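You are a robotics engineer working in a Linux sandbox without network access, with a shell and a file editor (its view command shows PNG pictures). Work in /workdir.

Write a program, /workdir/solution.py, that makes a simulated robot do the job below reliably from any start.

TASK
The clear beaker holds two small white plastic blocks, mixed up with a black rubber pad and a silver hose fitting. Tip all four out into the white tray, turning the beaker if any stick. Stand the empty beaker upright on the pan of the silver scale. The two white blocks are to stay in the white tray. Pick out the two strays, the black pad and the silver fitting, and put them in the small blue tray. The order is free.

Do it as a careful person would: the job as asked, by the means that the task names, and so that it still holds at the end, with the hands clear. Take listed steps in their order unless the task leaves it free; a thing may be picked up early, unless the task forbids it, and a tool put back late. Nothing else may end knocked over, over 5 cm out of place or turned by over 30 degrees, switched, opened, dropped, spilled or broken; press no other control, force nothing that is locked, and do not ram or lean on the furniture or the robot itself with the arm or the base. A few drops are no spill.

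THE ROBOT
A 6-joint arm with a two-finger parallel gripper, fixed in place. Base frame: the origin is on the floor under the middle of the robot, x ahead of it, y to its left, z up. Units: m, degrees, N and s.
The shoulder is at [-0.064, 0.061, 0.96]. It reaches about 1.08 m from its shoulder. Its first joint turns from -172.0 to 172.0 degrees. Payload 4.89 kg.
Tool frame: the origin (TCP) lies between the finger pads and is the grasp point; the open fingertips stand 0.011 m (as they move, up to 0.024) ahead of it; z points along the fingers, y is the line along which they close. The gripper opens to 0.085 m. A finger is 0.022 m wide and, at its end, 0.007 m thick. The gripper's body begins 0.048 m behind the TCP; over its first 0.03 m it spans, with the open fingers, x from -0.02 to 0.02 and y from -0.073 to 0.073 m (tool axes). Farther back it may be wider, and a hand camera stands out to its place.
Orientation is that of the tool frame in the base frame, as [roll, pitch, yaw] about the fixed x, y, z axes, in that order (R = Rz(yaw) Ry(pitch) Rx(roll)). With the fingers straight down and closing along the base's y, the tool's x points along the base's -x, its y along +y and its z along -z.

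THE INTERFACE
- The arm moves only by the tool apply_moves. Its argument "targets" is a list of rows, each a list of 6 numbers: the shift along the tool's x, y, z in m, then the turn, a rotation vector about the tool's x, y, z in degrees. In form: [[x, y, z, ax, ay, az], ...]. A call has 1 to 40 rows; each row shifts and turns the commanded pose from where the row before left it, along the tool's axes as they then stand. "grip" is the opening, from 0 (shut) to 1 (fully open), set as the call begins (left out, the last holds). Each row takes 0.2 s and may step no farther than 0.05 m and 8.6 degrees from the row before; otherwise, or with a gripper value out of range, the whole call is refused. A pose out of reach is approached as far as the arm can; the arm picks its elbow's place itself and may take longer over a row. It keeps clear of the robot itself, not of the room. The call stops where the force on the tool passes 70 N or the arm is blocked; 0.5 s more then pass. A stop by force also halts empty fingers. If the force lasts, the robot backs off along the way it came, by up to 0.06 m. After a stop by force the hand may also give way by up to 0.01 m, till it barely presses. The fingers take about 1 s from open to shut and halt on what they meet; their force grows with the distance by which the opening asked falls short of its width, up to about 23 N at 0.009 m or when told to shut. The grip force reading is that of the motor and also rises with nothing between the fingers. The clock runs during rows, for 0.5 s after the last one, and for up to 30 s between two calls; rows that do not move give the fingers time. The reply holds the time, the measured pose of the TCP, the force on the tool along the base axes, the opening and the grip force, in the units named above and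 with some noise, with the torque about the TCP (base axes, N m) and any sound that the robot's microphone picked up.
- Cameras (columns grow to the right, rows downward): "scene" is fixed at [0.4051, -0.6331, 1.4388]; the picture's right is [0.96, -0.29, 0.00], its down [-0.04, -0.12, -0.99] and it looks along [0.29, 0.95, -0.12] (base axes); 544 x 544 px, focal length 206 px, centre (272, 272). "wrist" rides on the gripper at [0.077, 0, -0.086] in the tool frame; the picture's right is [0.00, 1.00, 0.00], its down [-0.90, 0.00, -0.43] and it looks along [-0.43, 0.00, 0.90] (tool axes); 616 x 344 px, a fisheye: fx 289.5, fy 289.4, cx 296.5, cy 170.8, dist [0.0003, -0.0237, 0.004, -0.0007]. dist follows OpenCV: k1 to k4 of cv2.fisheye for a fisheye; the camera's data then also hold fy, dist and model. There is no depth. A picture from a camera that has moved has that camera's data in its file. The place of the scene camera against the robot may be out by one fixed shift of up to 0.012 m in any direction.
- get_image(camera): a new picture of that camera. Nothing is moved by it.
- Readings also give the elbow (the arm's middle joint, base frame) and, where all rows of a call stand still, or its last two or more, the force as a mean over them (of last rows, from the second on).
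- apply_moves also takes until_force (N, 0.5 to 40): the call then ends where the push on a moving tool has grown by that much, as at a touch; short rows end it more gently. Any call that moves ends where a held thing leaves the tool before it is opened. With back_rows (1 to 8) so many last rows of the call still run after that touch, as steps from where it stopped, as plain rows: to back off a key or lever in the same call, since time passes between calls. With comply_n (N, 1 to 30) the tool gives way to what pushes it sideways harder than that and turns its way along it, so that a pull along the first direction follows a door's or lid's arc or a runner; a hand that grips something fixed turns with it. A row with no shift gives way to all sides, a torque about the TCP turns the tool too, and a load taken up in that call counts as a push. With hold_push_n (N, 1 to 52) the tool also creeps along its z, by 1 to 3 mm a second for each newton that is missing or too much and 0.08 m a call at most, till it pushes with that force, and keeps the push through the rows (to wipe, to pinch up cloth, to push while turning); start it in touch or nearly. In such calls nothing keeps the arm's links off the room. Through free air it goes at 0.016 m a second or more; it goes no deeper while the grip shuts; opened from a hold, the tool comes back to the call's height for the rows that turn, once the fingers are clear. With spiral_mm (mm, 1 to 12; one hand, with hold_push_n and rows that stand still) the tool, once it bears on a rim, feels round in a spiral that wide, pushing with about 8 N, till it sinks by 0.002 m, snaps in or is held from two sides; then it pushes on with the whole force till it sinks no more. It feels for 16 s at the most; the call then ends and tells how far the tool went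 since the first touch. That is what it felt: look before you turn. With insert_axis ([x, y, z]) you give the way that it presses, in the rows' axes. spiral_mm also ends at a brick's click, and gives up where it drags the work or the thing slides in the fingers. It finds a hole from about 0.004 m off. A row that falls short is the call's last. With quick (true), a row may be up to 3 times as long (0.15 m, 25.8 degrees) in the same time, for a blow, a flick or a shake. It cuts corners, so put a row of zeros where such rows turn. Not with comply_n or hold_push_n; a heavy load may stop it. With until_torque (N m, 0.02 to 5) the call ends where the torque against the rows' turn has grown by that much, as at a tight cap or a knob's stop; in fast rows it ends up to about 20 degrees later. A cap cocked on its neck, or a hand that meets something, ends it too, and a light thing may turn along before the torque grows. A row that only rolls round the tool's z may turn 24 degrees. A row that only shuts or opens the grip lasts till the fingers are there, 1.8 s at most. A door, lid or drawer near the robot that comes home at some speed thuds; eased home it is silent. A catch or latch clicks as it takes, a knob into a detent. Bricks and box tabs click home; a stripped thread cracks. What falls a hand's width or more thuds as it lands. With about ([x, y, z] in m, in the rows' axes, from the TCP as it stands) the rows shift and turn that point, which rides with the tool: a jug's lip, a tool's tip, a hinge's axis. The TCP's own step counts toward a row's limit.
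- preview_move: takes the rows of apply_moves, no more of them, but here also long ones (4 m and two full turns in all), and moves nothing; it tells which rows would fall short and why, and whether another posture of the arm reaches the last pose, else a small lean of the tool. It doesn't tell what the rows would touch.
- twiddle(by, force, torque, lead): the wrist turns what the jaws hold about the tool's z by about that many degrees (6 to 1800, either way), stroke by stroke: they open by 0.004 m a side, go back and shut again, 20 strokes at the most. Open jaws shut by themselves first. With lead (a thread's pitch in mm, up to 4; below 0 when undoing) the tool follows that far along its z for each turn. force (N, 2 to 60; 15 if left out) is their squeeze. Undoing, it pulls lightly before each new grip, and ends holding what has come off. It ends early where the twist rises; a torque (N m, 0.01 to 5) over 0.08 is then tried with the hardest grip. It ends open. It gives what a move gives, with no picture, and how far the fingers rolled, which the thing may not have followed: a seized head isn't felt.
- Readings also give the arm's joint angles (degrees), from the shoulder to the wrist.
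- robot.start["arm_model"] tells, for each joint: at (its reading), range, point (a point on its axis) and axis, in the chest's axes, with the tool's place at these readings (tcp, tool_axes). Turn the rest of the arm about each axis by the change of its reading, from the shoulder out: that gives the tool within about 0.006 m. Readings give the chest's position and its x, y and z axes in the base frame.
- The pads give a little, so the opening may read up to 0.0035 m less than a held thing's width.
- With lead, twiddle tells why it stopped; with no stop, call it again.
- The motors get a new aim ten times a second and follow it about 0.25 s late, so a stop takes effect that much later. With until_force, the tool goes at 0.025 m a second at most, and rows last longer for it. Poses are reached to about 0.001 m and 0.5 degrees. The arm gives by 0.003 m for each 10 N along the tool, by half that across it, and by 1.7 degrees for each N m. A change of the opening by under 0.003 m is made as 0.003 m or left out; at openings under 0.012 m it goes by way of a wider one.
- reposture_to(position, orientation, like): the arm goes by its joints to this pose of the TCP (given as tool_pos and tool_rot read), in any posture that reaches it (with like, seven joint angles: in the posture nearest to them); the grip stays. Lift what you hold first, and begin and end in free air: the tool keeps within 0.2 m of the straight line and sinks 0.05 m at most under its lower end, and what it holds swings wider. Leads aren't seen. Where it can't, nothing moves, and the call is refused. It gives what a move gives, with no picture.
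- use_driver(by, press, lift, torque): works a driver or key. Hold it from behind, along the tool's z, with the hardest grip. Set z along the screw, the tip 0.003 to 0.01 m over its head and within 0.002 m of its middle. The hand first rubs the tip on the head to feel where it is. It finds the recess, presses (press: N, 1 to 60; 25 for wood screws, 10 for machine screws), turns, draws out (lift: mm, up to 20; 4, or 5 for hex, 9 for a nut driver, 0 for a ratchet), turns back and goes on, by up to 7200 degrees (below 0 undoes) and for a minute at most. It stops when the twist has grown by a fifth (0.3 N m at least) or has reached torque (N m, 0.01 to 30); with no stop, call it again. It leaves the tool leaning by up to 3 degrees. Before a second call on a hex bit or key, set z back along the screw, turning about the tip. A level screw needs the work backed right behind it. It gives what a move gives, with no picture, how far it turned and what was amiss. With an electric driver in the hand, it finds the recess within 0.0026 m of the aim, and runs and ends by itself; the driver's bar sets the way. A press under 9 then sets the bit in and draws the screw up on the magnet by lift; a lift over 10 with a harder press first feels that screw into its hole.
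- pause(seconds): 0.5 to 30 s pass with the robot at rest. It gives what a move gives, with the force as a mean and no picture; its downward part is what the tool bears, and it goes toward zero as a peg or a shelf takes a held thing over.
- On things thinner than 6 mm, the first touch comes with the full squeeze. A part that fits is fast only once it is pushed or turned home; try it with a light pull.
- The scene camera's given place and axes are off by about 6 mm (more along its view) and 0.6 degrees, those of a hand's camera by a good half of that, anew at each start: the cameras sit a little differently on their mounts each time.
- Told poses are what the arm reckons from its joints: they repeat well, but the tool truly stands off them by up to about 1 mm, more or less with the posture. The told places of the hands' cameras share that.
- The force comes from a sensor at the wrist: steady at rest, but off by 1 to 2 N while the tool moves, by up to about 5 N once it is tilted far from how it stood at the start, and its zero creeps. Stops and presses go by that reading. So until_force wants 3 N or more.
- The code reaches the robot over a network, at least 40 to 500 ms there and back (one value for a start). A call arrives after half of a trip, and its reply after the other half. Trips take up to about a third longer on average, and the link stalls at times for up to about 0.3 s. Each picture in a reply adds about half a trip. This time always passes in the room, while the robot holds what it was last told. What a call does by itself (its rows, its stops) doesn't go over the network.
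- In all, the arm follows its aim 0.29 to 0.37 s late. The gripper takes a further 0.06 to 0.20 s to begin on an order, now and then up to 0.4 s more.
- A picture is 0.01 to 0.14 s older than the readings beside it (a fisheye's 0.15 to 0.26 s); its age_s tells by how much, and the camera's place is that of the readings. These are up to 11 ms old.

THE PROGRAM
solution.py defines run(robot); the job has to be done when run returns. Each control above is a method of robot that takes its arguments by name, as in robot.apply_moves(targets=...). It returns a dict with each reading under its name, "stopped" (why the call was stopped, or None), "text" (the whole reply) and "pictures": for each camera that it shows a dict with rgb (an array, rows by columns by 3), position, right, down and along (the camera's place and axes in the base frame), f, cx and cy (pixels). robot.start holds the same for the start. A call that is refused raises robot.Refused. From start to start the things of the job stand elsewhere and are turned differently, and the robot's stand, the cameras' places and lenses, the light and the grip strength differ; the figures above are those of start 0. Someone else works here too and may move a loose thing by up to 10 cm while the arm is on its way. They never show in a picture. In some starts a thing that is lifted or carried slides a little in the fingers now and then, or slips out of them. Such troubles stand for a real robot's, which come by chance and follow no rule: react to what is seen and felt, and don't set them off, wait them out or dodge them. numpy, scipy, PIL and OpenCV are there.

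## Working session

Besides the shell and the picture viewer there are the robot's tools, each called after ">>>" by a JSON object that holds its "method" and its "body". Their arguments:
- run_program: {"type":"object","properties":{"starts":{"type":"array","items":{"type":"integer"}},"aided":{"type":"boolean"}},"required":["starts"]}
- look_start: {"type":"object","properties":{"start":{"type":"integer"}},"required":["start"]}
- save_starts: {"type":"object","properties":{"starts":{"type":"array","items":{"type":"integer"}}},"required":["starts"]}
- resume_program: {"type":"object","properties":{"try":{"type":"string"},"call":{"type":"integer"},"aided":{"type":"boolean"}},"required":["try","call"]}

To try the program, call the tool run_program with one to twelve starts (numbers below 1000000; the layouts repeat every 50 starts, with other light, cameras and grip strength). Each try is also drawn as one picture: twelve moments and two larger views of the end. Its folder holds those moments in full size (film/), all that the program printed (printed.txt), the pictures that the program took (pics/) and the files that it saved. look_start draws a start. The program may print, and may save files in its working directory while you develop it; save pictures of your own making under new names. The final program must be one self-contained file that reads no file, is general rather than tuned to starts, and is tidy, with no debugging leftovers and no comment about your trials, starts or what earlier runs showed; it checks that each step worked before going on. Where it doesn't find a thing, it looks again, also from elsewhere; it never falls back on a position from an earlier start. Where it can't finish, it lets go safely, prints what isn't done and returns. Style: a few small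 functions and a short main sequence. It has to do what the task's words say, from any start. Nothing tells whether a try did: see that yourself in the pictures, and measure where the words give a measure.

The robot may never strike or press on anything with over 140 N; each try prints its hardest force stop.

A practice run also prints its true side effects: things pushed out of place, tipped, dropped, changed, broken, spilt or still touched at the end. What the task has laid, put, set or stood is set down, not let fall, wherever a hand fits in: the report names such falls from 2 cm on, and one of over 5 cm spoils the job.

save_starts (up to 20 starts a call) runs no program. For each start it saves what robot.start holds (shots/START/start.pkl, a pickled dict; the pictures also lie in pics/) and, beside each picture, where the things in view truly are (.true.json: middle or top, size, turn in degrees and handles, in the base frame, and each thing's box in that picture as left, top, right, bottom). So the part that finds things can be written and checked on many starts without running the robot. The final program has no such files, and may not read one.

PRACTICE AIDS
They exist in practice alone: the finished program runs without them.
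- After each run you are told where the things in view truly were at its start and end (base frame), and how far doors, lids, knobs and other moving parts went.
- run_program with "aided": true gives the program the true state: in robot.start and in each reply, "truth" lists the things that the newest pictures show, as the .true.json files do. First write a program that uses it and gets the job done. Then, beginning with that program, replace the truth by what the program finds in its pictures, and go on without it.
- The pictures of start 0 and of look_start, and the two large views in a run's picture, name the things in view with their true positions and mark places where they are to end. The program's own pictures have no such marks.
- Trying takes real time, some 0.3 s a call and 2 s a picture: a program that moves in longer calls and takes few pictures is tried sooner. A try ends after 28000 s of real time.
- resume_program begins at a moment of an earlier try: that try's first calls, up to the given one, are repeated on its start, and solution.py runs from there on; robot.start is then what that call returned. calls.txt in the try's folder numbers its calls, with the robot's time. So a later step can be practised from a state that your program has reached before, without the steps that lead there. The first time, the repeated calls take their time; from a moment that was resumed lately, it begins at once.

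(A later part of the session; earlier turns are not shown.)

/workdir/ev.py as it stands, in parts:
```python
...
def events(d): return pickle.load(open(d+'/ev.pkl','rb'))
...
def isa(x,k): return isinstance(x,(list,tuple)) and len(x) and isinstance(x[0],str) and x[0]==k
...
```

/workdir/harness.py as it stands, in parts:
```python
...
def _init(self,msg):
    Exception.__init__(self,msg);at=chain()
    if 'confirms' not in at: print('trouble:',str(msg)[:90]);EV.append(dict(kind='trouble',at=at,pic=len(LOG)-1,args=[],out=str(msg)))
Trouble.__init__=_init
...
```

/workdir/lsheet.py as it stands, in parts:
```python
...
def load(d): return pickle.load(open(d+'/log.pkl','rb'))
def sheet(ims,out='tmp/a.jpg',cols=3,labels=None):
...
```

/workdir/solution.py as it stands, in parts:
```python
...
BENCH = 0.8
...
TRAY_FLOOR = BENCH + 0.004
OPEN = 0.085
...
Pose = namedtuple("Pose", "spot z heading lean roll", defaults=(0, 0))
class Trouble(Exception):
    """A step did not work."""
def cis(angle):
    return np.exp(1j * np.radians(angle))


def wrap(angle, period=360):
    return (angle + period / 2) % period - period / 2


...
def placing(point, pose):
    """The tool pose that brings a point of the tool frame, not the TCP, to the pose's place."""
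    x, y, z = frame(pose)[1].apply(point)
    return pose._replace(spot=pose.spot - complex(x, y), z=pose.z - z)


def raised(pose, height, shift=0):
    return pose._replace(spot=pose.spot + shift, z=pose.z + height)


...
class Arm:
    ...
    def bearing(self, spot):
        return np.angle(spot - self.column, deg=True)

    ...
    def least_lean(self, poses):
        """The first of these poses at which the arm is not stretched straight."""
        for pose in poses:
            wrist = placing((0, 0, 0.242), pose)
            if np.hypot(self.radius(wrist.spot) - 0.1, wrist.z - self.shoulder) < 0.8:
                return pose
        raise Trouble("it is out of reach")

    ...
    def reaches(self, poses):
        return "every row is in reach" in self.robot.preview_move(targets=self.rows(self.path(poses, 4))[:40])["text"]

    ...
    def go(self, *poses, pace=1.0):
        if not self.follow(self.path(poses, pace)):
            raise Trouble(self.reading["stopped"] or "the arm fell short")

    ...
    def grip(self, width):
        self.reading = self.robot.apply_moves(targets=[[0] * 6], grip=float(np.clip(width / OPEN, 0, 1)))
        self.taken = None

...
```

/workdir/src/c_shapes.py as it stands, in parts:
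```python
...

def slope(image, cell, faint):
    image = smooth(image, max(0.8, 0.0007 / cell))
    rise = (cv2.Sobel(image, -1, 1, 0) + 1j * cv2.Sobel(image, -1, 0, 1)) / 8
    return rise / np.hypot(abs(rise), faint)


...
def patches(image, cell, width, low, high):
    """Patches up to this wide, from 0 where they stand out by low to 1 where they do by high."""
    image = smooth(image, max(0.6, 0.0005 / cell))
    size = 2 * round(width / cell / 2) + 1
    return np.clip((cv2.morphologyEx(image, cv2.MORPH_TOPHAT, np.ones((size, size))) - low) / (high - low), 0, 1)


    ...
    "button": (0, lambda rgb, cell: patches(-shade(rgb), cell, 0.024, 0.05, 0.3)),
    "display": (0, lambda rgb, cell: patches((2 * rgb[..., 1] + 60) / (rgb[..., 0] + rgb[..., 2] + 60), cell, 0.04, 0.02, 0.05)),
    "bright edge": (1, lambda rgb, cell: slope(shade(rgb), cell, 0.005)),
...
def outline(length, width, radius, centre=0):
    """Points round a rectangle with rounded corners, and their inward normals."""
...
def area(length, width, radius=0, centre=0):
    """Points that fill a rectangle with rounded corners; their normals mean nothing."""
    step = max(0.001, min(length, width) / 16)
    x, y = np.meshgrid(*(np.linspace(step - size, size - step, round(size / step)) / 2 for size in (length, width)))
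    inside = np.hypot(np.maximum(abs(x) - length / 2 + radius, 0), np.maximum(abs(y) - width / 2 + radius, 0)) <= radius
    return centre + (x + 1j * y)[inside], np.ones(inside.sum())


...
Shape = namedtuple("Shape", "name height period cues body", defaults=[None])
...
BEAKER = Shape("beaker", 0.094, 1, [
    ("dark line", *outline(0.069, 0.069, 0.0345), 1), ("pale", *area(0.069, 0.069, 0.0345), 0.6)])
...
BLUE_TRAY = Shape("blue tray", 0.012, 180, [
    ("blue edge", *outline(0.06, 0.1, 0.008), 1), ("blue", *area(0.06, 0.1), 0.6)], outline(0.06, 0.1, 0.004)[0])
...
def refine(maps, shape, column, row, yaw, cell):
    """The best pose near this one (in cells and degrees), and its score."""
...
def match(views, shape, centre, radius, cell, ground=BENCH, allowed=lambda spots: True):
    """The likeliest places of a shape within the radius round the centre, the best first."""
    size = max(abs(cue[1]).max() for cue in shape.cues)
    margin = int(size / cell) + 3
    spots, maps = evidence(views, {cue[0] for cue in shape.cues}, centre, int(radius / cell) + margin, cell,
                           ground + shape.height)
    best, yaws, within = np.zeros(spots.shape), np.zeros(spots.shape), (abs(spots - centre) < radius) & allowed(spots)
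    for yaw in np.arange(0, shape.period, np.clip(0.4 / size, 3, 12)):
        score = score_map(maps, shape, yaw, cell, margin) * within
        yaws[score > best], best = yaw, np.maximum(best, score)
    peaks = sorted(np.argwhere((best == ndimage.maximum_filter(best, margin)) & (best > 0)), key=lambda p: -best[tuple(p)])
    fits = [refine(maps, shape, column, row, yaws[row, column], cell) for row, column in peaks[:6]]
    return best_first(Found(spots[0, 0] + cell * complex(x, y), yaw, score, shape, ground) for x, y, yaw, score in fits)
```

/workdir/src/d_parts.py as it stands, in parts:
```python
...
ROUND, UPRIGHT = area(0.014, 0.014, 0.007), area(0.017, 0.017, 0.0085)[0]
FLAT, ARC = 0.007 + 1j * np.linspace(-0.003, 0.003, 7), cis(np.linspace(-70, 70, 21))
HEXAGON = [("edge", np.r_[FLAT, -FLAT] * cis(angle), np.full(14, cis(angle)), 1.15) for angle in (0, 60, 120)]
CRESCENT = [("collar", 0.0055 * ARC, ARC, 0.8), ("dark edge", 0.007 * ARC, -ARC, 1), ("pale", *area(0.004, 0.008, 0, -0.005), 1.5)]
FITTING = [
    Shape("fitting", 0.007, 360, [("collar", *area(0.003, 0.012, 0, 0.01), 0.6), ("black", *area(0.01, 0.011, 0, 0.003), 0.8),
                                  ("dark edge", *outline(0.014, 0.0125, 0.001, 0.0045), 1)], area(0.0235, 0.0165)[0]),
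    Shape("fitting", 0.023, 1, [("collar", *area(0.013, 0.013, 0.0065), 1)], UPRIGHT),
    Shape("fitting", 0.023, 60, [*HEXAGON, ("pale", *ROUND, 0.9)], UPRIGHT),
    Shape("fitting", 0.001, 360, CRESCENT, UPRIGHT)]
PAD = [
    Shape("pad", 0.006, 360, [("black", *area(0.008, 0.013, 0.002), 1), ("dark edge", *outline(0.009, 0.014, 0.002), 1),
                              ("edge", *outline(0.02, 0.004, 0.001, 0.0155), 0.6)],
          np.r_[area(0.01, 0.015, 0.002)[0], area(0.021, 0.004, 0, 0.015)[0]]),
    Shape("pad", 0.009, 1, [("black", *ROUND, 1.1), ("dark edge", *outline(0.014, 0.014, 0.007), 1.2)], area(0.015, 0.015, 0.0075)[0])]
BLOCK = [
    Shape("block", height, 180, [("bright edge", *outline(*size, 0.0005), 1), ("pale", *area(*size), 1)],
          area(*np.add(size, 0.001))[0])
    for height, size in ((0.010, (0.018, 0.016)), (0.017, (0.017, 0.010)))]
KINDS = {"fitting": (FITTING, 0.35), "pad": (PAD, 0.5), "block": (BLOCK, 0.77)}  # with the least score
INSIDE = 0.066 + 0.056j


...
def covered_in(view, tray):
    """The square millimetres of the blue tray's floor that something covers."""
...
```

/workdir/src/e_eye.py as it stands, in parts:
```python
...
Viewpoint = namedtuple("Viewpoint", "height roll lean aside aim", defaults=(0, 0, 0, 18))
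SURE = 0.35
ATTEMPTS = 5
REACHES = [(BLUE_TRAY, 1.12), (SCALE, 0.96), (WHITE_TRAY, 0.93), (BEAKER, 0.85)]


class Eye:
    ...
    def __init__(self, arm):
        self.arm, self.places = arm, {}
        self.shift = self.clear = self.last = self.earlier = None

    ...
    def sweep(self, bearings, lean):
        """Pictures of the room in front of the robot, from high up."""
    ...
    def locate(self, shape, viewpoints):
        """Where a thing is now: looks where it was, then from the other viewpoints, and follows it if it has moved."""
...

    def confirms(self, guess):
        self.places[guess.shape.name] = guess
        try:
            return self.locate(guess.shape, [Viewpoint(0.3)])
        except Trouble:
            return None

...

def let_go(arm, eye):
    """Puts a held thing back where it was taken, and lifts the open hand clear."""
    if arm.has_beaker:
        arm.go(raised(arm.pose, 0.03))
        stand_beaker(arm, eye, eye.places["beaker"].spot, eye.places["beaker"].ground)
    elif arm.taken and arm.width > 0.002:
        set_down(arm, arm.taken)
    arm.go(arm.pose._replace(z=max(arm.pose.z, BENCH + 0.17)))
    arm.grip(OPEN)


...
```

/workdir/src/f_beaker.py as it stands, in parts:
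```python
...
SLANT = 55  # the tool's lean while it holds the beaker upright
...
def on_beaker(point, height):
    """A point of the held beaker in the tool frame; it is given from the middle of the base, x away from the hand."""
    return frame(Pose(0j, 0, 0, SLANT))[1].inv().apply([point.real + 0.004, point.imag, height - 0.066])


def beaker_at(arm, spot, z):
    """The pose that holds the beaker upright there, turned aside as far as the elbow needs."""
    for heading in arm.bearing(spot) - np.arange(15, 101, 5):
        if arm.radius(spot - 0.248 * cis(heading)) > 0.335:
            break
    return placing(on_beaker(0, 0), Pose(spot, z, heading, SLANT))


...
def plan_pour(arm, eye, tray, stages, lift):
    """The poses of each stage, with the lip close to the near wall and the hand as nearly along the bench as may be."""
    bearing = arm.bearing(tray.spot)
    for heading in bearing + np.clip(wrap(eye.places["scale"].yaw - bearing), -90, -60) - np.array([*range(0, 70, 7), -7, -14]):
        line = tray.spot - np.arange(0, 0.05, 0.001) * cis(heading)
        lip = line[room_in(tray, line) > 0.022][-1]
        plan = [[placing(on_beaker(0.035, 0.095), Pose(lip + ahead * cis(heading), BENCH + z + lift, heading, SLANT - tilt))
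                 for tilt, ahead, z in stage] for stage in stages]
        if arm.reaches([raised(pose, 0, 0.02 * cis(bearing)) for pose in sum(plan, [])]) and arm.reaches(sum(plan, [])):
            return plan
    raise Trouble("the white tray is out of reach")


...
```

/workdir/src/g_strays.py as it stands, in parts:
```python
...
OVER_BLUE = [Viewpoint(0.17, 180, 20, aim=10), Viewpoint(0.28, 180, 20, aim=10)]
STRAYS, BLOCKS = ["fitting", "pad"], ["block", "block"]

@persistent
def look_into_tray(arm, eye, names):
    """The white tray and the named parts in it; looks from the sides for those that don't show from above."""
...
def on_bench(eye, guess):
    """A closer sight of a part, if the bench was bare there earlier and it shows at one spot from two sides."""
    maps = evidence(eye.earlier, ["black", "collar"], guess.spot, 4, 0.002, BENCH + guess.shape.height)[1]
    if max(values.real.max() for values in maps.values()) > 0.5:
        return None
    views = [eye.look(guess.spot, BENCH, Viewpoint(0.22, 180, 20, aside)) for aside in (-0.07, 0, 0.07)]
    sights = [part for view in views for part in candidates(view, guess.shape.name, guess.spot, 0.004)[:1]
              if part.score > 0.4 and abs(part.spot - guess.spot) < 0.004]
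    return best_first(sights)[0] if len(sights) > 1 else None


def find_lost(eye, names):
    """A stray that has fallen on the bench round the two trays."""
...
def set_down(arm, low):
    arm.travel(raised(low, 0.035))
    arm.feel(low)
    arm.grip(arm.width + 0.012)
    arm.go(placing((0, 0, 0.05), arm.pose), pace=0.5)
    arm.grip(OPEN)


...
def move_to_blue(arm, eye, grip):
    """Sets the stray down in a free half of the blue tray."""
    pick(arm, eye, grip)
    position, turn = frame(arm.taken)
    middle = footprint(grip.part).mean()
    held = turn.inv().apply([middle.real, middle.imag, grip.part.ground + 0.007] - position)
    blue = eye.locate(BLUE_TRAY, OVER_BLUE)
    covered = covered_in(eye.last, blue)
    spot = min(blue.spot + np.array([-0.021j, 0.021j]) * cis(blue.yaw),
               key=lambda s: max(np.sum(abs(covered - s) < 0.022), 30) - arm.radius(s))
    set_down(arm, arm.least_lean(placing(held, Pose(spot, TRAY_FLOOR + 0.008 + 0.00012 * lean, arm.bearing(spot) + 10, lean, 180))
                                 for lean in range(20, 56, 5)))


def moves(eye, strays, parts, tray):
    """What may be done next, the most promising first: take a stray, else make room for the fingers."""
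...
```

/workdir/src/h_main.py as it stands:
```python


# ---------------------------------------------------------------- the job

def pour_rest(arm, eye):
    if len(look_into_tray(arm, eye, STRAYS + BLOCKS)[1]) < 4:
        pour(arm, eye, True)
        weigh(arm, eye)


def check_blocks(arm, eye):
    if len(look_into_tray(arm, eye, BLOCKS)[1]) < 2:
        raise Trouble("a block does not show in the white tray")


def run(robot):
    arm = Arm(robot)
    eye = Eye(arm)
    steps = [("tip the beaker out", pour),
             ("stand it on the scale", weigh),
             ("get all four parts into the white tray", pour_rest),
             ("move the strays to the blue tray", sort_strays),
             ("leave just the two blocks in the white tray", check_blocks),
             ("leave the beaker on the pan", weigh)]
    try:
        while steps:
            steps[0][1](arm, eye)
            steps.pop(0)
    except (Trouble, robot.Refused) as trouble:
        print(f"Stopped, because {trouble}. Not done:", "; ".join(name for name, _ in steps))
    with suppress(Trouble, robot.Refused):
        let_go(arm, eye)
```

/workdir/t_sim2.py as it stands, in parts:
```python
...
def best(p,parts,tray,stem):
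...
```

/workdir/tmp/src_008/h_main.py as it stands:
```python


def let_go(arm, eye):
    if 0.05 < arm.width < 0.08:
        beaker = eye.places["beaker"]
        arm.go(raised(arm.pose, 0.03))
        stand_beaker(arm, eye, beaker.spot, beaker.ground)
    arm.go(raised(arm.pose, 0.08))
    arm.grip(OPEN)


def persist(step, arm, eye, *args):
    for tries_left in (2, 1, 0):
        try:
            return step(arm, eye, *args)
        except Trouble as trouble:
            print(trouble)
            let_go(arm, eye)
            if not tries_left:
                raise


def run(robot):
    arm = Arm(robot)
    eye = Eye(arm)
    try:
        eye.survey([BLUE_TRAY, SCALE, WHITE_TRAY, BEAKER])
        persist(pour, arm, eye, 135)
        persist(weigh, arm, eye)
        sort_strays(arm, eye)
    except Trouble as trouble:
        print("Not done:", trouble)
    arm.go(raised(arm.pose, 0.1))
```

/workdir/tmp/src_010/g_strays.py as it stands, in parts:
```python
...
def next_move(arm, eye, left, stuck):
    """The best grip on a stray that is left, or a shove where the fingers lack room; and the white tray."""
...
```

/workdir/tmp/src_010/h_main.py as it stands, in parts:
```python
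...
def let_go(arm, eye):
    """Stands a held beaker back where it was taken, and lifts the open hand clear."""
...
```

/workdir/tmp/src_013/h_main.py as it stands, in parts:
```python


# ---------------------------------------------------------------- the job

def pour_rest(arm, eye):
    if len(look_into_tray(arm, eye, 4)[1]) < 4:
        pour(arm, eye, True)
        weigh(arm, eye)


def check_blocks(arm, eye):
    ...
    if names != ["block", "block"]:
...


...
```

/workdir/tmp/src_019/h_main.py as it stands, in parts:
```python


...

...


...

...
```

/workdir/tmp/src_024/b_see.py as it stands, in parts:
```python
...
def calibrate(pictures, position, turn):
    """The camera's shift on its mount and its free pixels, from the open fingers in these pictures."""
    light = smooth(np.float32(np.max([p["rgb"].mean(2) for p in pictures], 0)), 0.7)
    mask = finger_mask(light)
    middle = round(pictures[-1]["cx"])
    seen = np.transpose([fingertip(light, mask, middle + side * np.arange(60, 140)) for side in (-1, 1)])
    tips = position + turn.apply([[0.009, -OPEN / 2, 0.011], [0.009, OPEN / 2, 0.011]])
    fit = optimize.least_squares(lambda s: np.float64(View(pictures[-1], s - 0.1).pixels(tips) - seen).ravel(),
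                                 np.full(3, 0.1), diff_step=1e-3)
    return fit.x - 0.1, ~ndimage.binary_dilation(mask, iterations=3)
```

View /workdir/tmp/b.jpg

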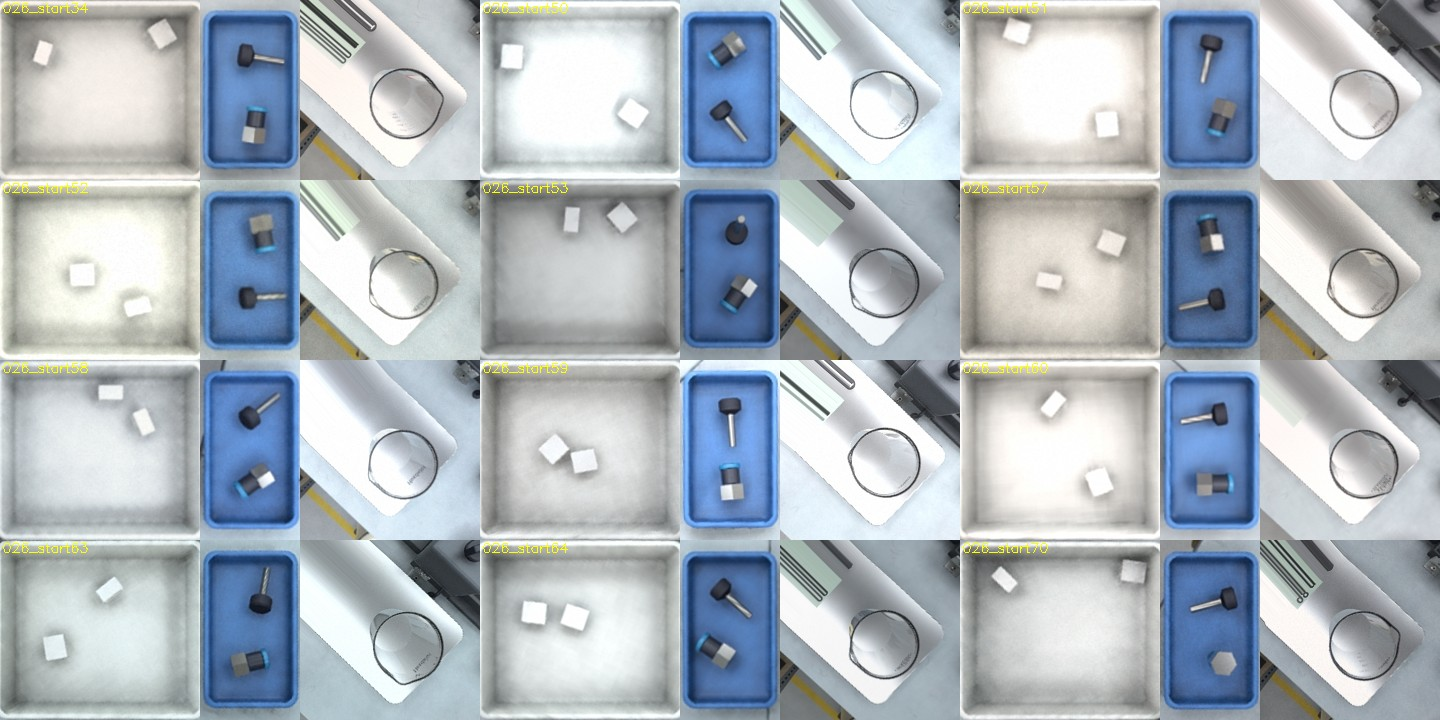

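```bash
cd /workdir && cat > t_slip.py <<'EOF'
from ev import *
import collections
C=collections.Counter()
for d in sorted(glob.glob('runs/0[12]*_start*')):
    try: E=events(d)
    except Exception: continue
    for i,e in enumerate(E):
        if e['kind']=='pick':
            g=[x for x in e['args'] if isa(x,'Grip')]
            if not g or isinstance(e.get('out'),str) and 'left the tool' not in e['out']: continue
            w=[m['width'] for m in E[i:] if m['kind']=='move' and m['opt'].get('grip')==0][0]
            j=next((k for k in range(i+1,len(E)) if E[k]['kind'] in('parts_in','pick')),len(E))
            sl=[m for m in E[i:j] if m['kind']=='move' and m['stopped'] and 'left the tool' in m['stopped']]
            key=(g[0][7][4],'stem' if w<.007 else 'long' if w>.02 else 'across');C[key+(bool(sl),)]+=1
            if sl: print(d,key,sl[0]['at'][-40:],sl[0]['rows'],sl[0]['stopped'][:18],round(sl[0]['t']))
print(sorted(C.items()))
d='runs/026_start63';E=events(d);L=load(d);cal=[e for e in E if e['kind']=='calibrate'][0]['out'];ims=[];lab=[]
for e in E:
    if e['kind']=='match' and e['name'] in('scale','beaker') and e['pic']>15:
        print(e['name'],e['pic'],e['at'][-45:],[(np.round(x[0],3),round(x[1]),round(x[2],2)) for x in e['out'][:2]])
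        if 'is_on_pan' in e['at']: ims.append(L[e['pic']]['pic']['rgb']);lab.append(str(e['pic']))
sheet(ims,'tmp/a.jpg',3,lab)
EOF
python t_slip.py | sed -e 's/np.float64//g; s/np.complex128//g'
```

```text
Traceback (most recent call last):
  File "/workdir/t_slip.py", line 14, in <module>
    key=(g[0][7][4],'stem' if w<.007 else 'long' if w>.02 else 'across');C[key+(bool(sl),)]+=1
         ~~~~^^^
IndexError: tuple index out of range
```

```bash
cd /workdir && sed -i 's/g\[0\]\[7\]\[4\]/g[0][-1][4]/' t_slip.py && python t_slip.py | sed -e 's/np.float64//g; s/np.complex128//g'
```

```text
Traceback (most recent call last):
  File "/workdir/t_slip.py", line 14, in <module>
    key=(g[0][-1][4],'stem' if w<.007 else 'long' if w>.02 else 'across');C[key+(bool(sl),)]+=1
         ~~~~~~~~^^^
IndexError: invalid index to scalar variable.
```

```bash
cd /workdir && sed -i "s/g\[0\]\[-1\]\[4\]/[x for x in g[0] if isa(x,'Found')][0][4]/" t_slip.py && python t_slip.py | sed -e 's/np.float64//g; s/np.complex128//g'
```

```text
runs/013_start3 ('fitting', 'across') ove_to_blue/locate/look/travel/go/follow 32 stopped in row 17: 308
runs/021_start12 ('block', 'across') sort_strays/move_aside/pick/go/follow 4 stopped in row 4:  308
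runs/024_start27 ('fitting', 'across') ove_to_blue/locate/look/travel/go/follow 40 stopped in row 39: 225
runs/025_start34 ('pad', 'stem') ove_to_blue/locate/look/travel/go/follow 34 stopped in row 13: 223
runs/026_start57 ('pad', 'stem') ove_to_blue/locate/look/travel/go/follow 38 stopped in row 10: 233
runs/026_start58 ('fitting', 'across') ove_to_blue/locate/look/travel/go/follow 32 stopped in row 15: 308
[(('block', 'across', False), 17), (('block', 'across', True), 1), (('fitting', 'across', False), 37), (('fitting', 'across', True), 3), (('fitting', 'long', False), 13), (('pad', 'across', False), 36), (('pad', 'long', False), 2), (('pad', 'stem', False), 18), (('pad', 'stem', True), 2)]
scale 16 attempts/weigh/past_beaker/locate [((0.645+0.572j), 316, (0.52))]
scale 17 attempts/weigh/is_on_pan/locate [((0.644+0.572j), 314, (0.79)), ((0.751+0.499j), 105, (0.1))]
beaker 18 attempts/weigh/is_on_pan/locate [((0.658+0.585j), 2, (0.87)), ((0.761+0.533j), 0, (0.24))]
scale 28 attempts/weigh/is_on_pan/locate [((0.644+0.571j), 314, (0.86)), ((0.759+0.526j), 59, (0.07))]
beaker 29 attempts/weigh/is_on_pan/locate [((0.758+0.516j), 0, (0.24)), ((0.602+0.528j), -1, (0.2))]
beaker 30 attempts/weigh/is_on_pan/locate [((0.604+0.529j), 3, (0.78)), ((0.764+0.52j), 1, (0.22))]
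beaker 31 attempts/weigh/is_on_pan/locate [((0.604+0.528j), 1, (0.87)), ((0.674+0.428j), 1, (0.26))]
beaker 32 attempts/weigh/take_beaker/locate [((0.603+0.529j), 2, (0.83)), ((0.663+0.435j), 1, (0.26))]
scale 34 attempts/weigh/past_beaker/locate [((0.645+0.572j), 316, (0.53))]
scale 35 attempts/weigh/is_on_pan/locate [((0.644+0.572j), 315, (0.79)), ((0.754+0.497j), 107, (0.09))]
beaker 36 attempts/weigh/is_on_pan/locate [((0.656+0.583j), 1, (0.87)), ((0.761+0.533j), 0, (0.26))]
```

View /workdir/tmp/a.jpg

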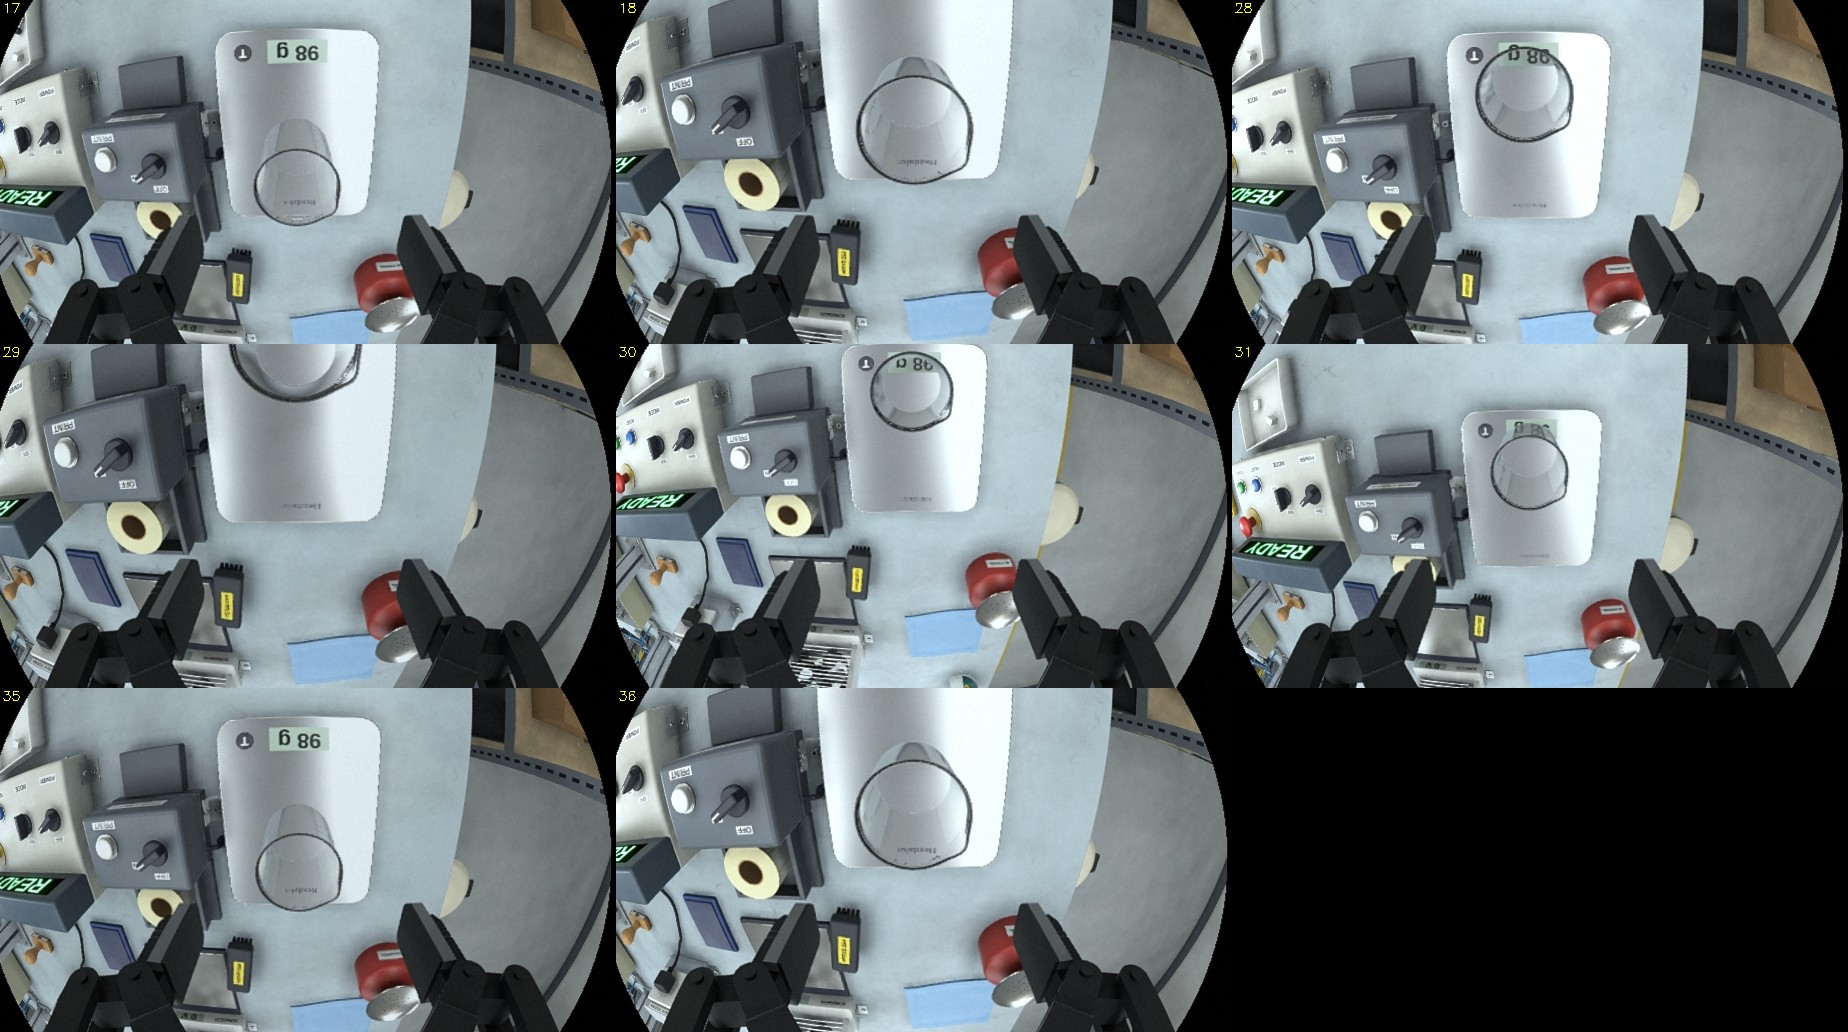

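View /workdir/runs/026_start63/film.png

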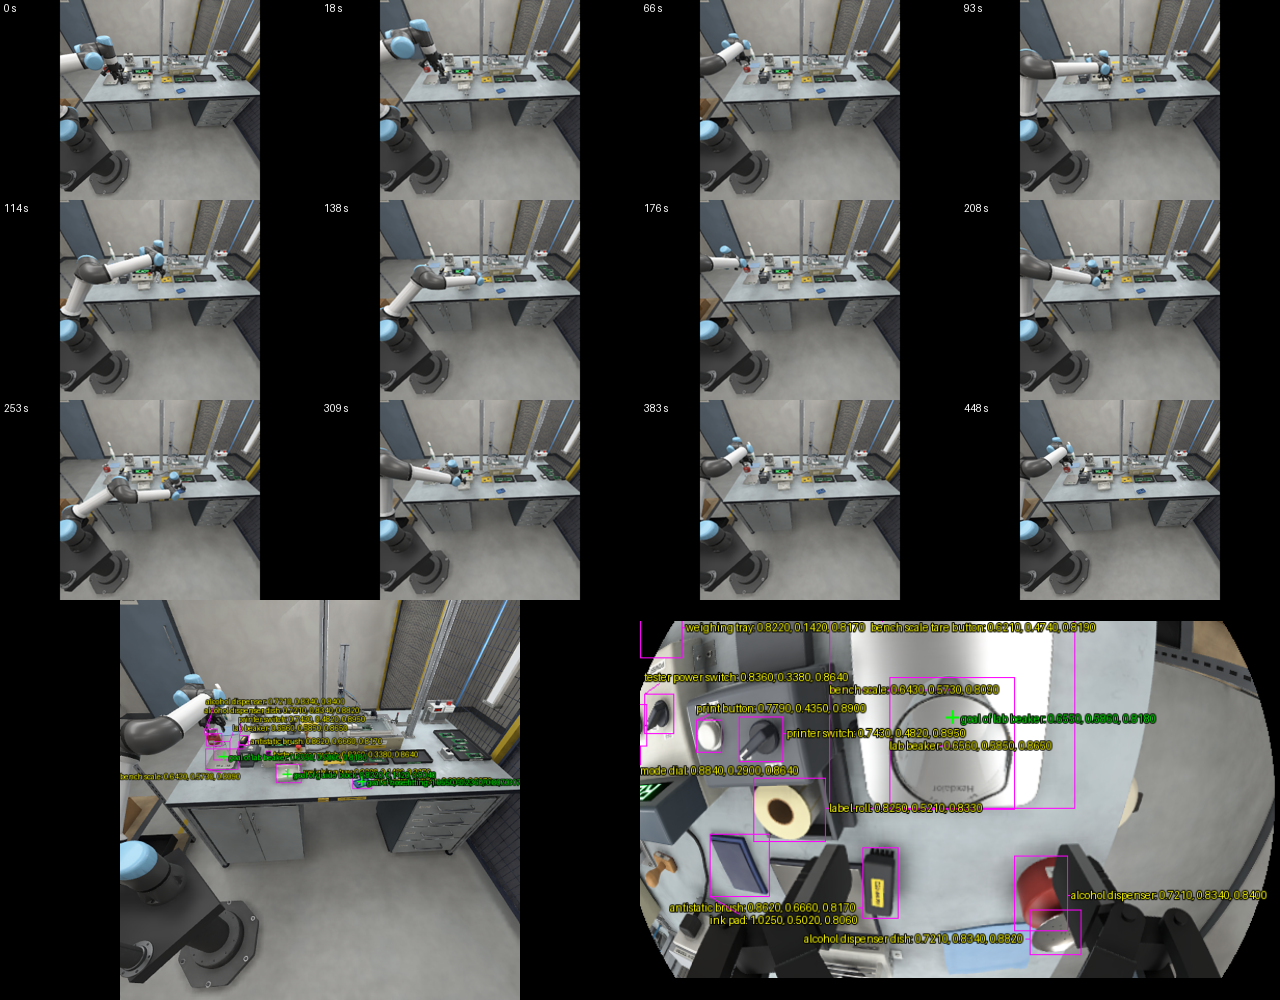

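```bash
cd /workdir && python - <<'EOF'
def sub(path, old, new):
    s=open(path).read(); assert s.count(old)==1,(path,old,s.count(old)); open(path,'w').write(s.replace(old,new))
sub('src/h_main.py','''        let_go(arm, eye)
''','''        let_go(arm, eye)
        arm.go(raised(arm.pose, 0.1))
''')
EOF
./build.sh final && python - <<'EOF'
import ast,re,collections
s=open('/workdir/solution.py').read();t=ast.parse(s)
names=[]
for n in t.body:
    if isinstance(n,(ast.FunctionDef,ast.ClassDef)):
        names.append(n.name)
        if isinstance(n,ast.ClassDef): names+=[m.name for m in n.body if isinstance(m,ast.FunctionDef)]
    elif isinstance(n,ast.Assign): names+=[x.id for tg in n.targets for x in ast.walk(tg) if isinstance(x,ast.Name)]
print('once:',[n for n in names if len(re.findall(r'\b'+n+r'\b',s))<2])
for f in ast.walk(t):
    if isinstance(f,ast.FunctionDef):
        st={x.id for x in ast.walk(f) if isinstance(x,ast.Name) and isinstance(x.ctx,ast.Store)}|{a.arg for a in f.args.args}
        ld={x.id for x in ast.walk(f) if isinstance(x,ast.Name) and isinstance(x.ctx,ast.Load)}
        if st-ld-{'_'}: print(f.name,st-ld)
        if f.end_lineno-f.lineno>17: print('long',f.name,f.end_lineno-f.lineno+1)
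for i,l in enumerate(s.split('\n'),1):
    if len(l)>120: print(i,len(l),l.strip()[:70])
EOF
```

```text
923 solution.py
once: []
covered_area {'arm'}
long sort_strays 22
248 129 "display": (0, lambda rgb, cell: patches((2 * rgb[..., 1] + 60) / (rgb
355 123 peaks = sorted(np.argwhere((best == ndimage.maximum_filter(best, margi
365 131 CRESCENT = [("collar", 0.0055 * ARC, ARC, 0.8), ("dark edge", 0.007 * 
367 126 Shape("fitting", 0.007, 360, [("collar", *area(0.003, 0.012, 0, 0.01),
376 135 Shape("pad", 0.009, 1, [("black", *ROUND, 1.1), ("dark edge", *outline
585 130 self.confirms, match(views, shape, self.arm.column, reach, 0.003, allo
700 128 for heading in bearing + np.clip(wrap(eye.places["scale"].yaw - bearin
703 124 plan = [[placing(on_beaker(0.035, 0.095), Pose(lip + ahead * cis(headi
848 130 set_down(arm, arm.least_lean(placing(held, Pose(spot, TRAY_FLOOR + 0.0
876 130 if all(abs(move.spot - tray.spot - spot) > 0.003 or abs(wrap(move.angl
```

```bash
cd /workdir && python - <<'EOF'
def sub(path, old, new):
    s=open(path).read(); assert s.count(old)==1,(path,old,s.count(old)); open(path,'w').write(s.replace(old,new))
sub('src/c_shapes.py','''def slope(image''','''def greenness(rgb):
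    return (2 * rgb[..., 1] + 60) / (rgb[..., 0] + rgb[..., 2] + 60)


def slope(image''')
sub('src/c_shapes.py','patches((2 * rgb[..., 1] + 60) / (rgb[..., 0] + rgb[..., 2] + 60), cell,','patches(greenness(rgb), cell,')
sub('src/c_shapes.py','''    peaks = sorted(np.argwhere((best == ndimage.maximum_filter(best, margin)) & (best > 0)), key=lambda p: -best[tuple(p)])
    fits = [refine(maps, shape, column, row, yaws[row, column], cell) for row, column in peaks[:6]]
''','''    peaks = np.argwhere((best == ndimage.maximum_filter(best, margin)) & (best > 0))
    fits = [refine(maps, shape, column, row, yaws[row, column], cell)
            for row, column in sorted(peaks, key=lambda peak: -best[tuple(peak)])[:6]]
''')
s=open('src/d_parts.py').read()
old=s[s.index('CRESCENT = '):s.index('BLOCK = [')]
sub('src/d_parts.py',old,'''CRESCENT = [("collar", 0.0055 * ARC, ARC, 0.8), ("dark edge", 0.007 * ARC, -ARC, 1),
            ("pale", *area(0.004, 0.008, 0, -0.005), 1.5)]
FITTING = [
    Shape("fitting", 0.007, 360,
          [("collar", *area(0.003, 0.012, 0, 0.01), 0.6), ("black", *area(0.01, 0.011, 0, 0.003), 0.8),
           ("dark edge", *outline(0.014, 0.0125, 0.001, 0.0045), 1)], area(0.0235, 0.0165)[0]),
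    Shape("fitting", 0.023, 1, [("collar", *area(0.013, 0.013, 0.0065), 1)], UPRIGHT),
    Shape("fitting", 0.023, 60, [*HEXAGON, ("pale", *ROUND, 0.9)], UPRIGHT),
    Shape("fitting", 0.001, 360, CRESCENT, UPRIGHT)]
PAD = [
    Shape("pad", 0.006, 360,
          [("black", *area(0.008, 0.013, 0.002), 1), ("dark edge", *outline(0.009, 0.014, 0.002), 1),
           ("edge", *outline(0.02, 0.004, 0.001, 0.0155), 0.6)],
          np.r_[area(0.01, 0.015, 0.002)[0], area(0.021, 0.004, 0, 0.015)[0]]),
    Shape("pad", 0.009, 1, [("black", *ROUND, 1.1), ("dark edge", *outline(0.014, 0.014, 0.007), 1.2)],
          area(0.015, 0.015, 0.0075)[0])]
''')
sub('src/d_parts.py','INSIDE = 0.066 + 0.056j\n','INSIDE = 0.066 + 0.056j  # half the length and width of the white tray\'s floor\n')

s=open('src/e_eye.py').read()
old=s[s.index('    def confirms'):s.index('def let_go')]
sub('src/e_eye.py',old,'''    def finds(self, shape, reach, views):
        """Whether a close look confirms one of the likeliest places of a thing in these views."""
        for guess in match(views, shape, self.arm.column, reach, 0.003, allowed=lambda spots: spots.real > -0.05)[:3]:
            self.places[shape.name] = guess
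            with suppress(Trouble):
                self.locate(shape, [Viewpoint(0.3)])
                return True
        return False

    def survey(self):
        """Finds the things whose place isn't known, with a second sweep from other angles if need be."""
        for bearings, lean in ((range(-75, 76, 25), 5), (range(-88, 89, 25), 20)):
            wanted = [(shape, reach) for shape, reach in REACHES if shape.name not in self.places]
            views = self.sweep(bearings, lean) if wanted else []
            self.first_sweep = self.first_sweep or views
            missing = [shape.name for shape, reach in wanted if not self.finds(shape, reach, views)]
        if missing:
            raise Trouble(f"the {' and the '.join(missing)} did not show")


''')
sub('src/e_eye.py','self.last = self.earlier = None','self.last = self.first_sweep = None')
sub('src/e_eye.py','(BEAKER, 0.85)]\n','(BEAKER, 0.85)]  # how far out to search\n')
sub('src/e_eye.py','SURE = 0.35\n','SURE = 0.35  # the least score of a close look\n')
sub('src/g_strays.py','eye.earlier','eye.first_sweep')
sub('src/g_strays.py','if the bench was bare there earlier and','if the bench was bare there at first and')

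sub('src/f_beaker.py','''    for heading in bearing + np.clip(wrap(eye.places["scale"].yaw - bearing), -90, -60) - np.array([*range(0, 70, 7), -7, -14]):
''','''    along_bench = bearing + np.clip(wrap(eye.places["scale"].yaw - bearing), -90, -60)
    for heading in along_bench - np.array([*range(0, 70, 7), -7, -14]):
''')
sub('src/f_beaker.py','''        plan = [[placing(on_beaker(0.035, 0.095), Pose(lip + ahead * cis(heading), BENCH + z + lift, heading, SLANT - tilt))
                 for tilt, ahead, z in stage] for stage in stages]
        if arm.reaches([raised(pose, 0, 0.02 * cis(bearing)) for pose in sum(plan, [])]) and arm.reaches(sum(plan, [])):
''','''        plan = [[placing(LIP, Pose(lip + ahead * cis(heading), BENCH + z + lift, heading, SLANT - tilt))
                 for tilt, ahead, z in stage] for stage in stages]
        if all(arm.reaches([raised(pose, 0, spare * cis(bearing)) for pose in sum(plan, [])]) for spare in (0.02, 0)):
''')
sub('src/f_beaker.py','''def beaker_at(''','''LIP = on_beaker(0.035, 0.095)


def beaker_at(''')

sub('src/g_strays.py','''    set_down(arm, arm.least_lean(placing(held, Pose(spot, TRAY_FLOOR + 0.008 + 0.00012 * lean, arm.bearing(spot) + 10, lean, 180))
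                                 for lean in range(20, 56, 5)))
''','''    poses = (Pose(spot, TRAY_FLOOR + 0.008 + 0.00012 * lean, arm.bearing(spot) + 10, lean, 180) for lean in range(20, 56, 5))
    set_down(arm, arm.least_lean(placing(held, pose) for pose in poses))
'''.replace(''', lean, 180) for lean''',''', lean, 180)
             for lean'''))
s=open('src/g_strays.py').read()
old=s[s.index('@persistent\ndef covered_area'):]
sub('src/g_strays.py',old,'''def next_move(arm, eye, left, tried):
    """Looks for the strays that are left, and chooses the best move that has not been tried yet."""
    tray, parts = look_into_tray(arm, eye, left + BLOCKS)
    strays = [part for part in parts if part.shape.name in left] or [find_lost(eye, left)]
    for action, move, *args in moves(eye, strays, parts, tray):
        offset = move.spot - tray.spot
        if all(abs(offset - spot) > 0.003 or abs(wrap(move.angle - angle, 180)) > 12 for spot, angle in tried):
            tried.append((offset, move.angle))
            return action, move, *args
    raise Trouble(f"there is no way to grip the {' and the '.join(left)}")


@persistent
def covered_area(arm, eye):
    arm.grip(OPEN)
    blue = eye.locate(BLUE_TRAY, OVER_BLUE)
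    return len(covered_in(eye.last, blue))


def sort_strays(arm, eye):
    """A stray counts as moved once more of the blue tray's floor is covered than before."""
    left, covered, tried = list(STRAYS), 0, []
    while left:
        if len(tried) == 16:
            raise Trouble(f"the {' and the '.join(left)} could not be moved")
        action, move, *args = next_move(arm, eye, left, tried)
        try:
            action(arm, eye, move, *args)
        except Trouble:
            let_go(arm, eye)
        if action is move_to_blue and (now := covered_area(arm, eye)) > covered + 60:
            left.remove(move.part.shape.name)
            covered = now
''')
EOF
sed -i "s/'confirms' not in at/'finds' not in at/" harness.py; ./build.sh final && awk 'length>120{print FILENAME":"NR": "length}' solution.py; sed -n '/^def next_move/,$p' solution.py
```

```text
943 solution.py
def next_move(arm, eye, left, tried):
    """Looks for the strays that are left, and chooses the best move that has not been tried yet."""
    tray, parts = look_into_tray(arm, eye, left + BLOCKS)
    strays = [part for part in parts if part.shape.name in left] or [find_lost(eye, left)]
    for action, move, *args in moves(eye, strays, parts, tray):
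        offset = move.spot - tray.spot
        if all(abs(offset - spot) > 0.003 or abs(wrap(move.angle - angle, 180)) > 12 for spot, angle in tried):
            tried.append((offset, move.angle))
            return action, move, *args
    raise Trouble(f"there is no way to grip the {' and the '.join(left)}")


@persistent
def covered_area(arm, eye):
    arm.grip(OPEN)
    blue = eye.locate(BLUE_TRAY, OVER_BLUE)
    return len(covered_in(eye.last, blue))


def sort_strays(arm, eye):
    """A stray counts as moved once more of the blue tray's floor is covered than before."""
    left, covered, tried = list(STRAYS), 0, []
    while left:
        if len(tried) == 16:
            raise Trouble(f"the {' and the '.join(left)} could not be moved")
        action, move, *args = next_move(arm, eye, left, tried)
        try:
            action(arm, eye, move, *args)
        except Trouble:
            let_go(arm, eye)
        if action is move_to_blue and (now := covered_area(arm, eye)) > covered + 60:
            left.remove(move.part.shape.name)
            covered = now


# ---------------------------------------------------------------- the job

def pour_rest(arm, eye):
    if len(look_into_tray(arm, eye, STRAYS + BLOCKS)[1]) < 4:
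        pour(arm, eye, True)
        weigh(arm, eye)


def check_blocks(arm, eye):
    if len(look_into_tray(arm, eye, BLOCKS)[1]) < 2:
        raise Trouble("a block does not show in the white tray")


def run(robot):
    arm = Arm(robot)
    eye = Eye(arm)
    steps = [("tip the beaker out", pour),
             ("stand it on the scale", weigh),
             ("get all four parts into the white tray", pour_rest),
             ("move the strays to the blue tray", sort_strays),
             ("leave just the two blocks in the white tray", check_blocks),
             ("leave the beaker on the pan", weigh)]
    try:
        while steps:
            steps[0][1](arm, eye)
            steps.pop(0)
    except (Trouble, robot.Refused) as trouble:
        print(f"Stopped, because {trouble}. Not done:", "; ".join(name for name, _ in steps))
    with suppress(Trouble, robot.Refused):
        let_go(arm, eye)
        arm.go(raised(arm.pose, 0.1))
```

```bash
cd /workdir && python - <<'EOF'
s=open('src/g_strays.py').read()
s=s.replace('''def covered_area(arm, eye):
    arm.grip(OPEN)
''','''def covered_area(arm, eye):
''')
open('src/g_strays.py','w').write(s)
EOF
./build.sh dev
```

```text
1013 solution.py
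```

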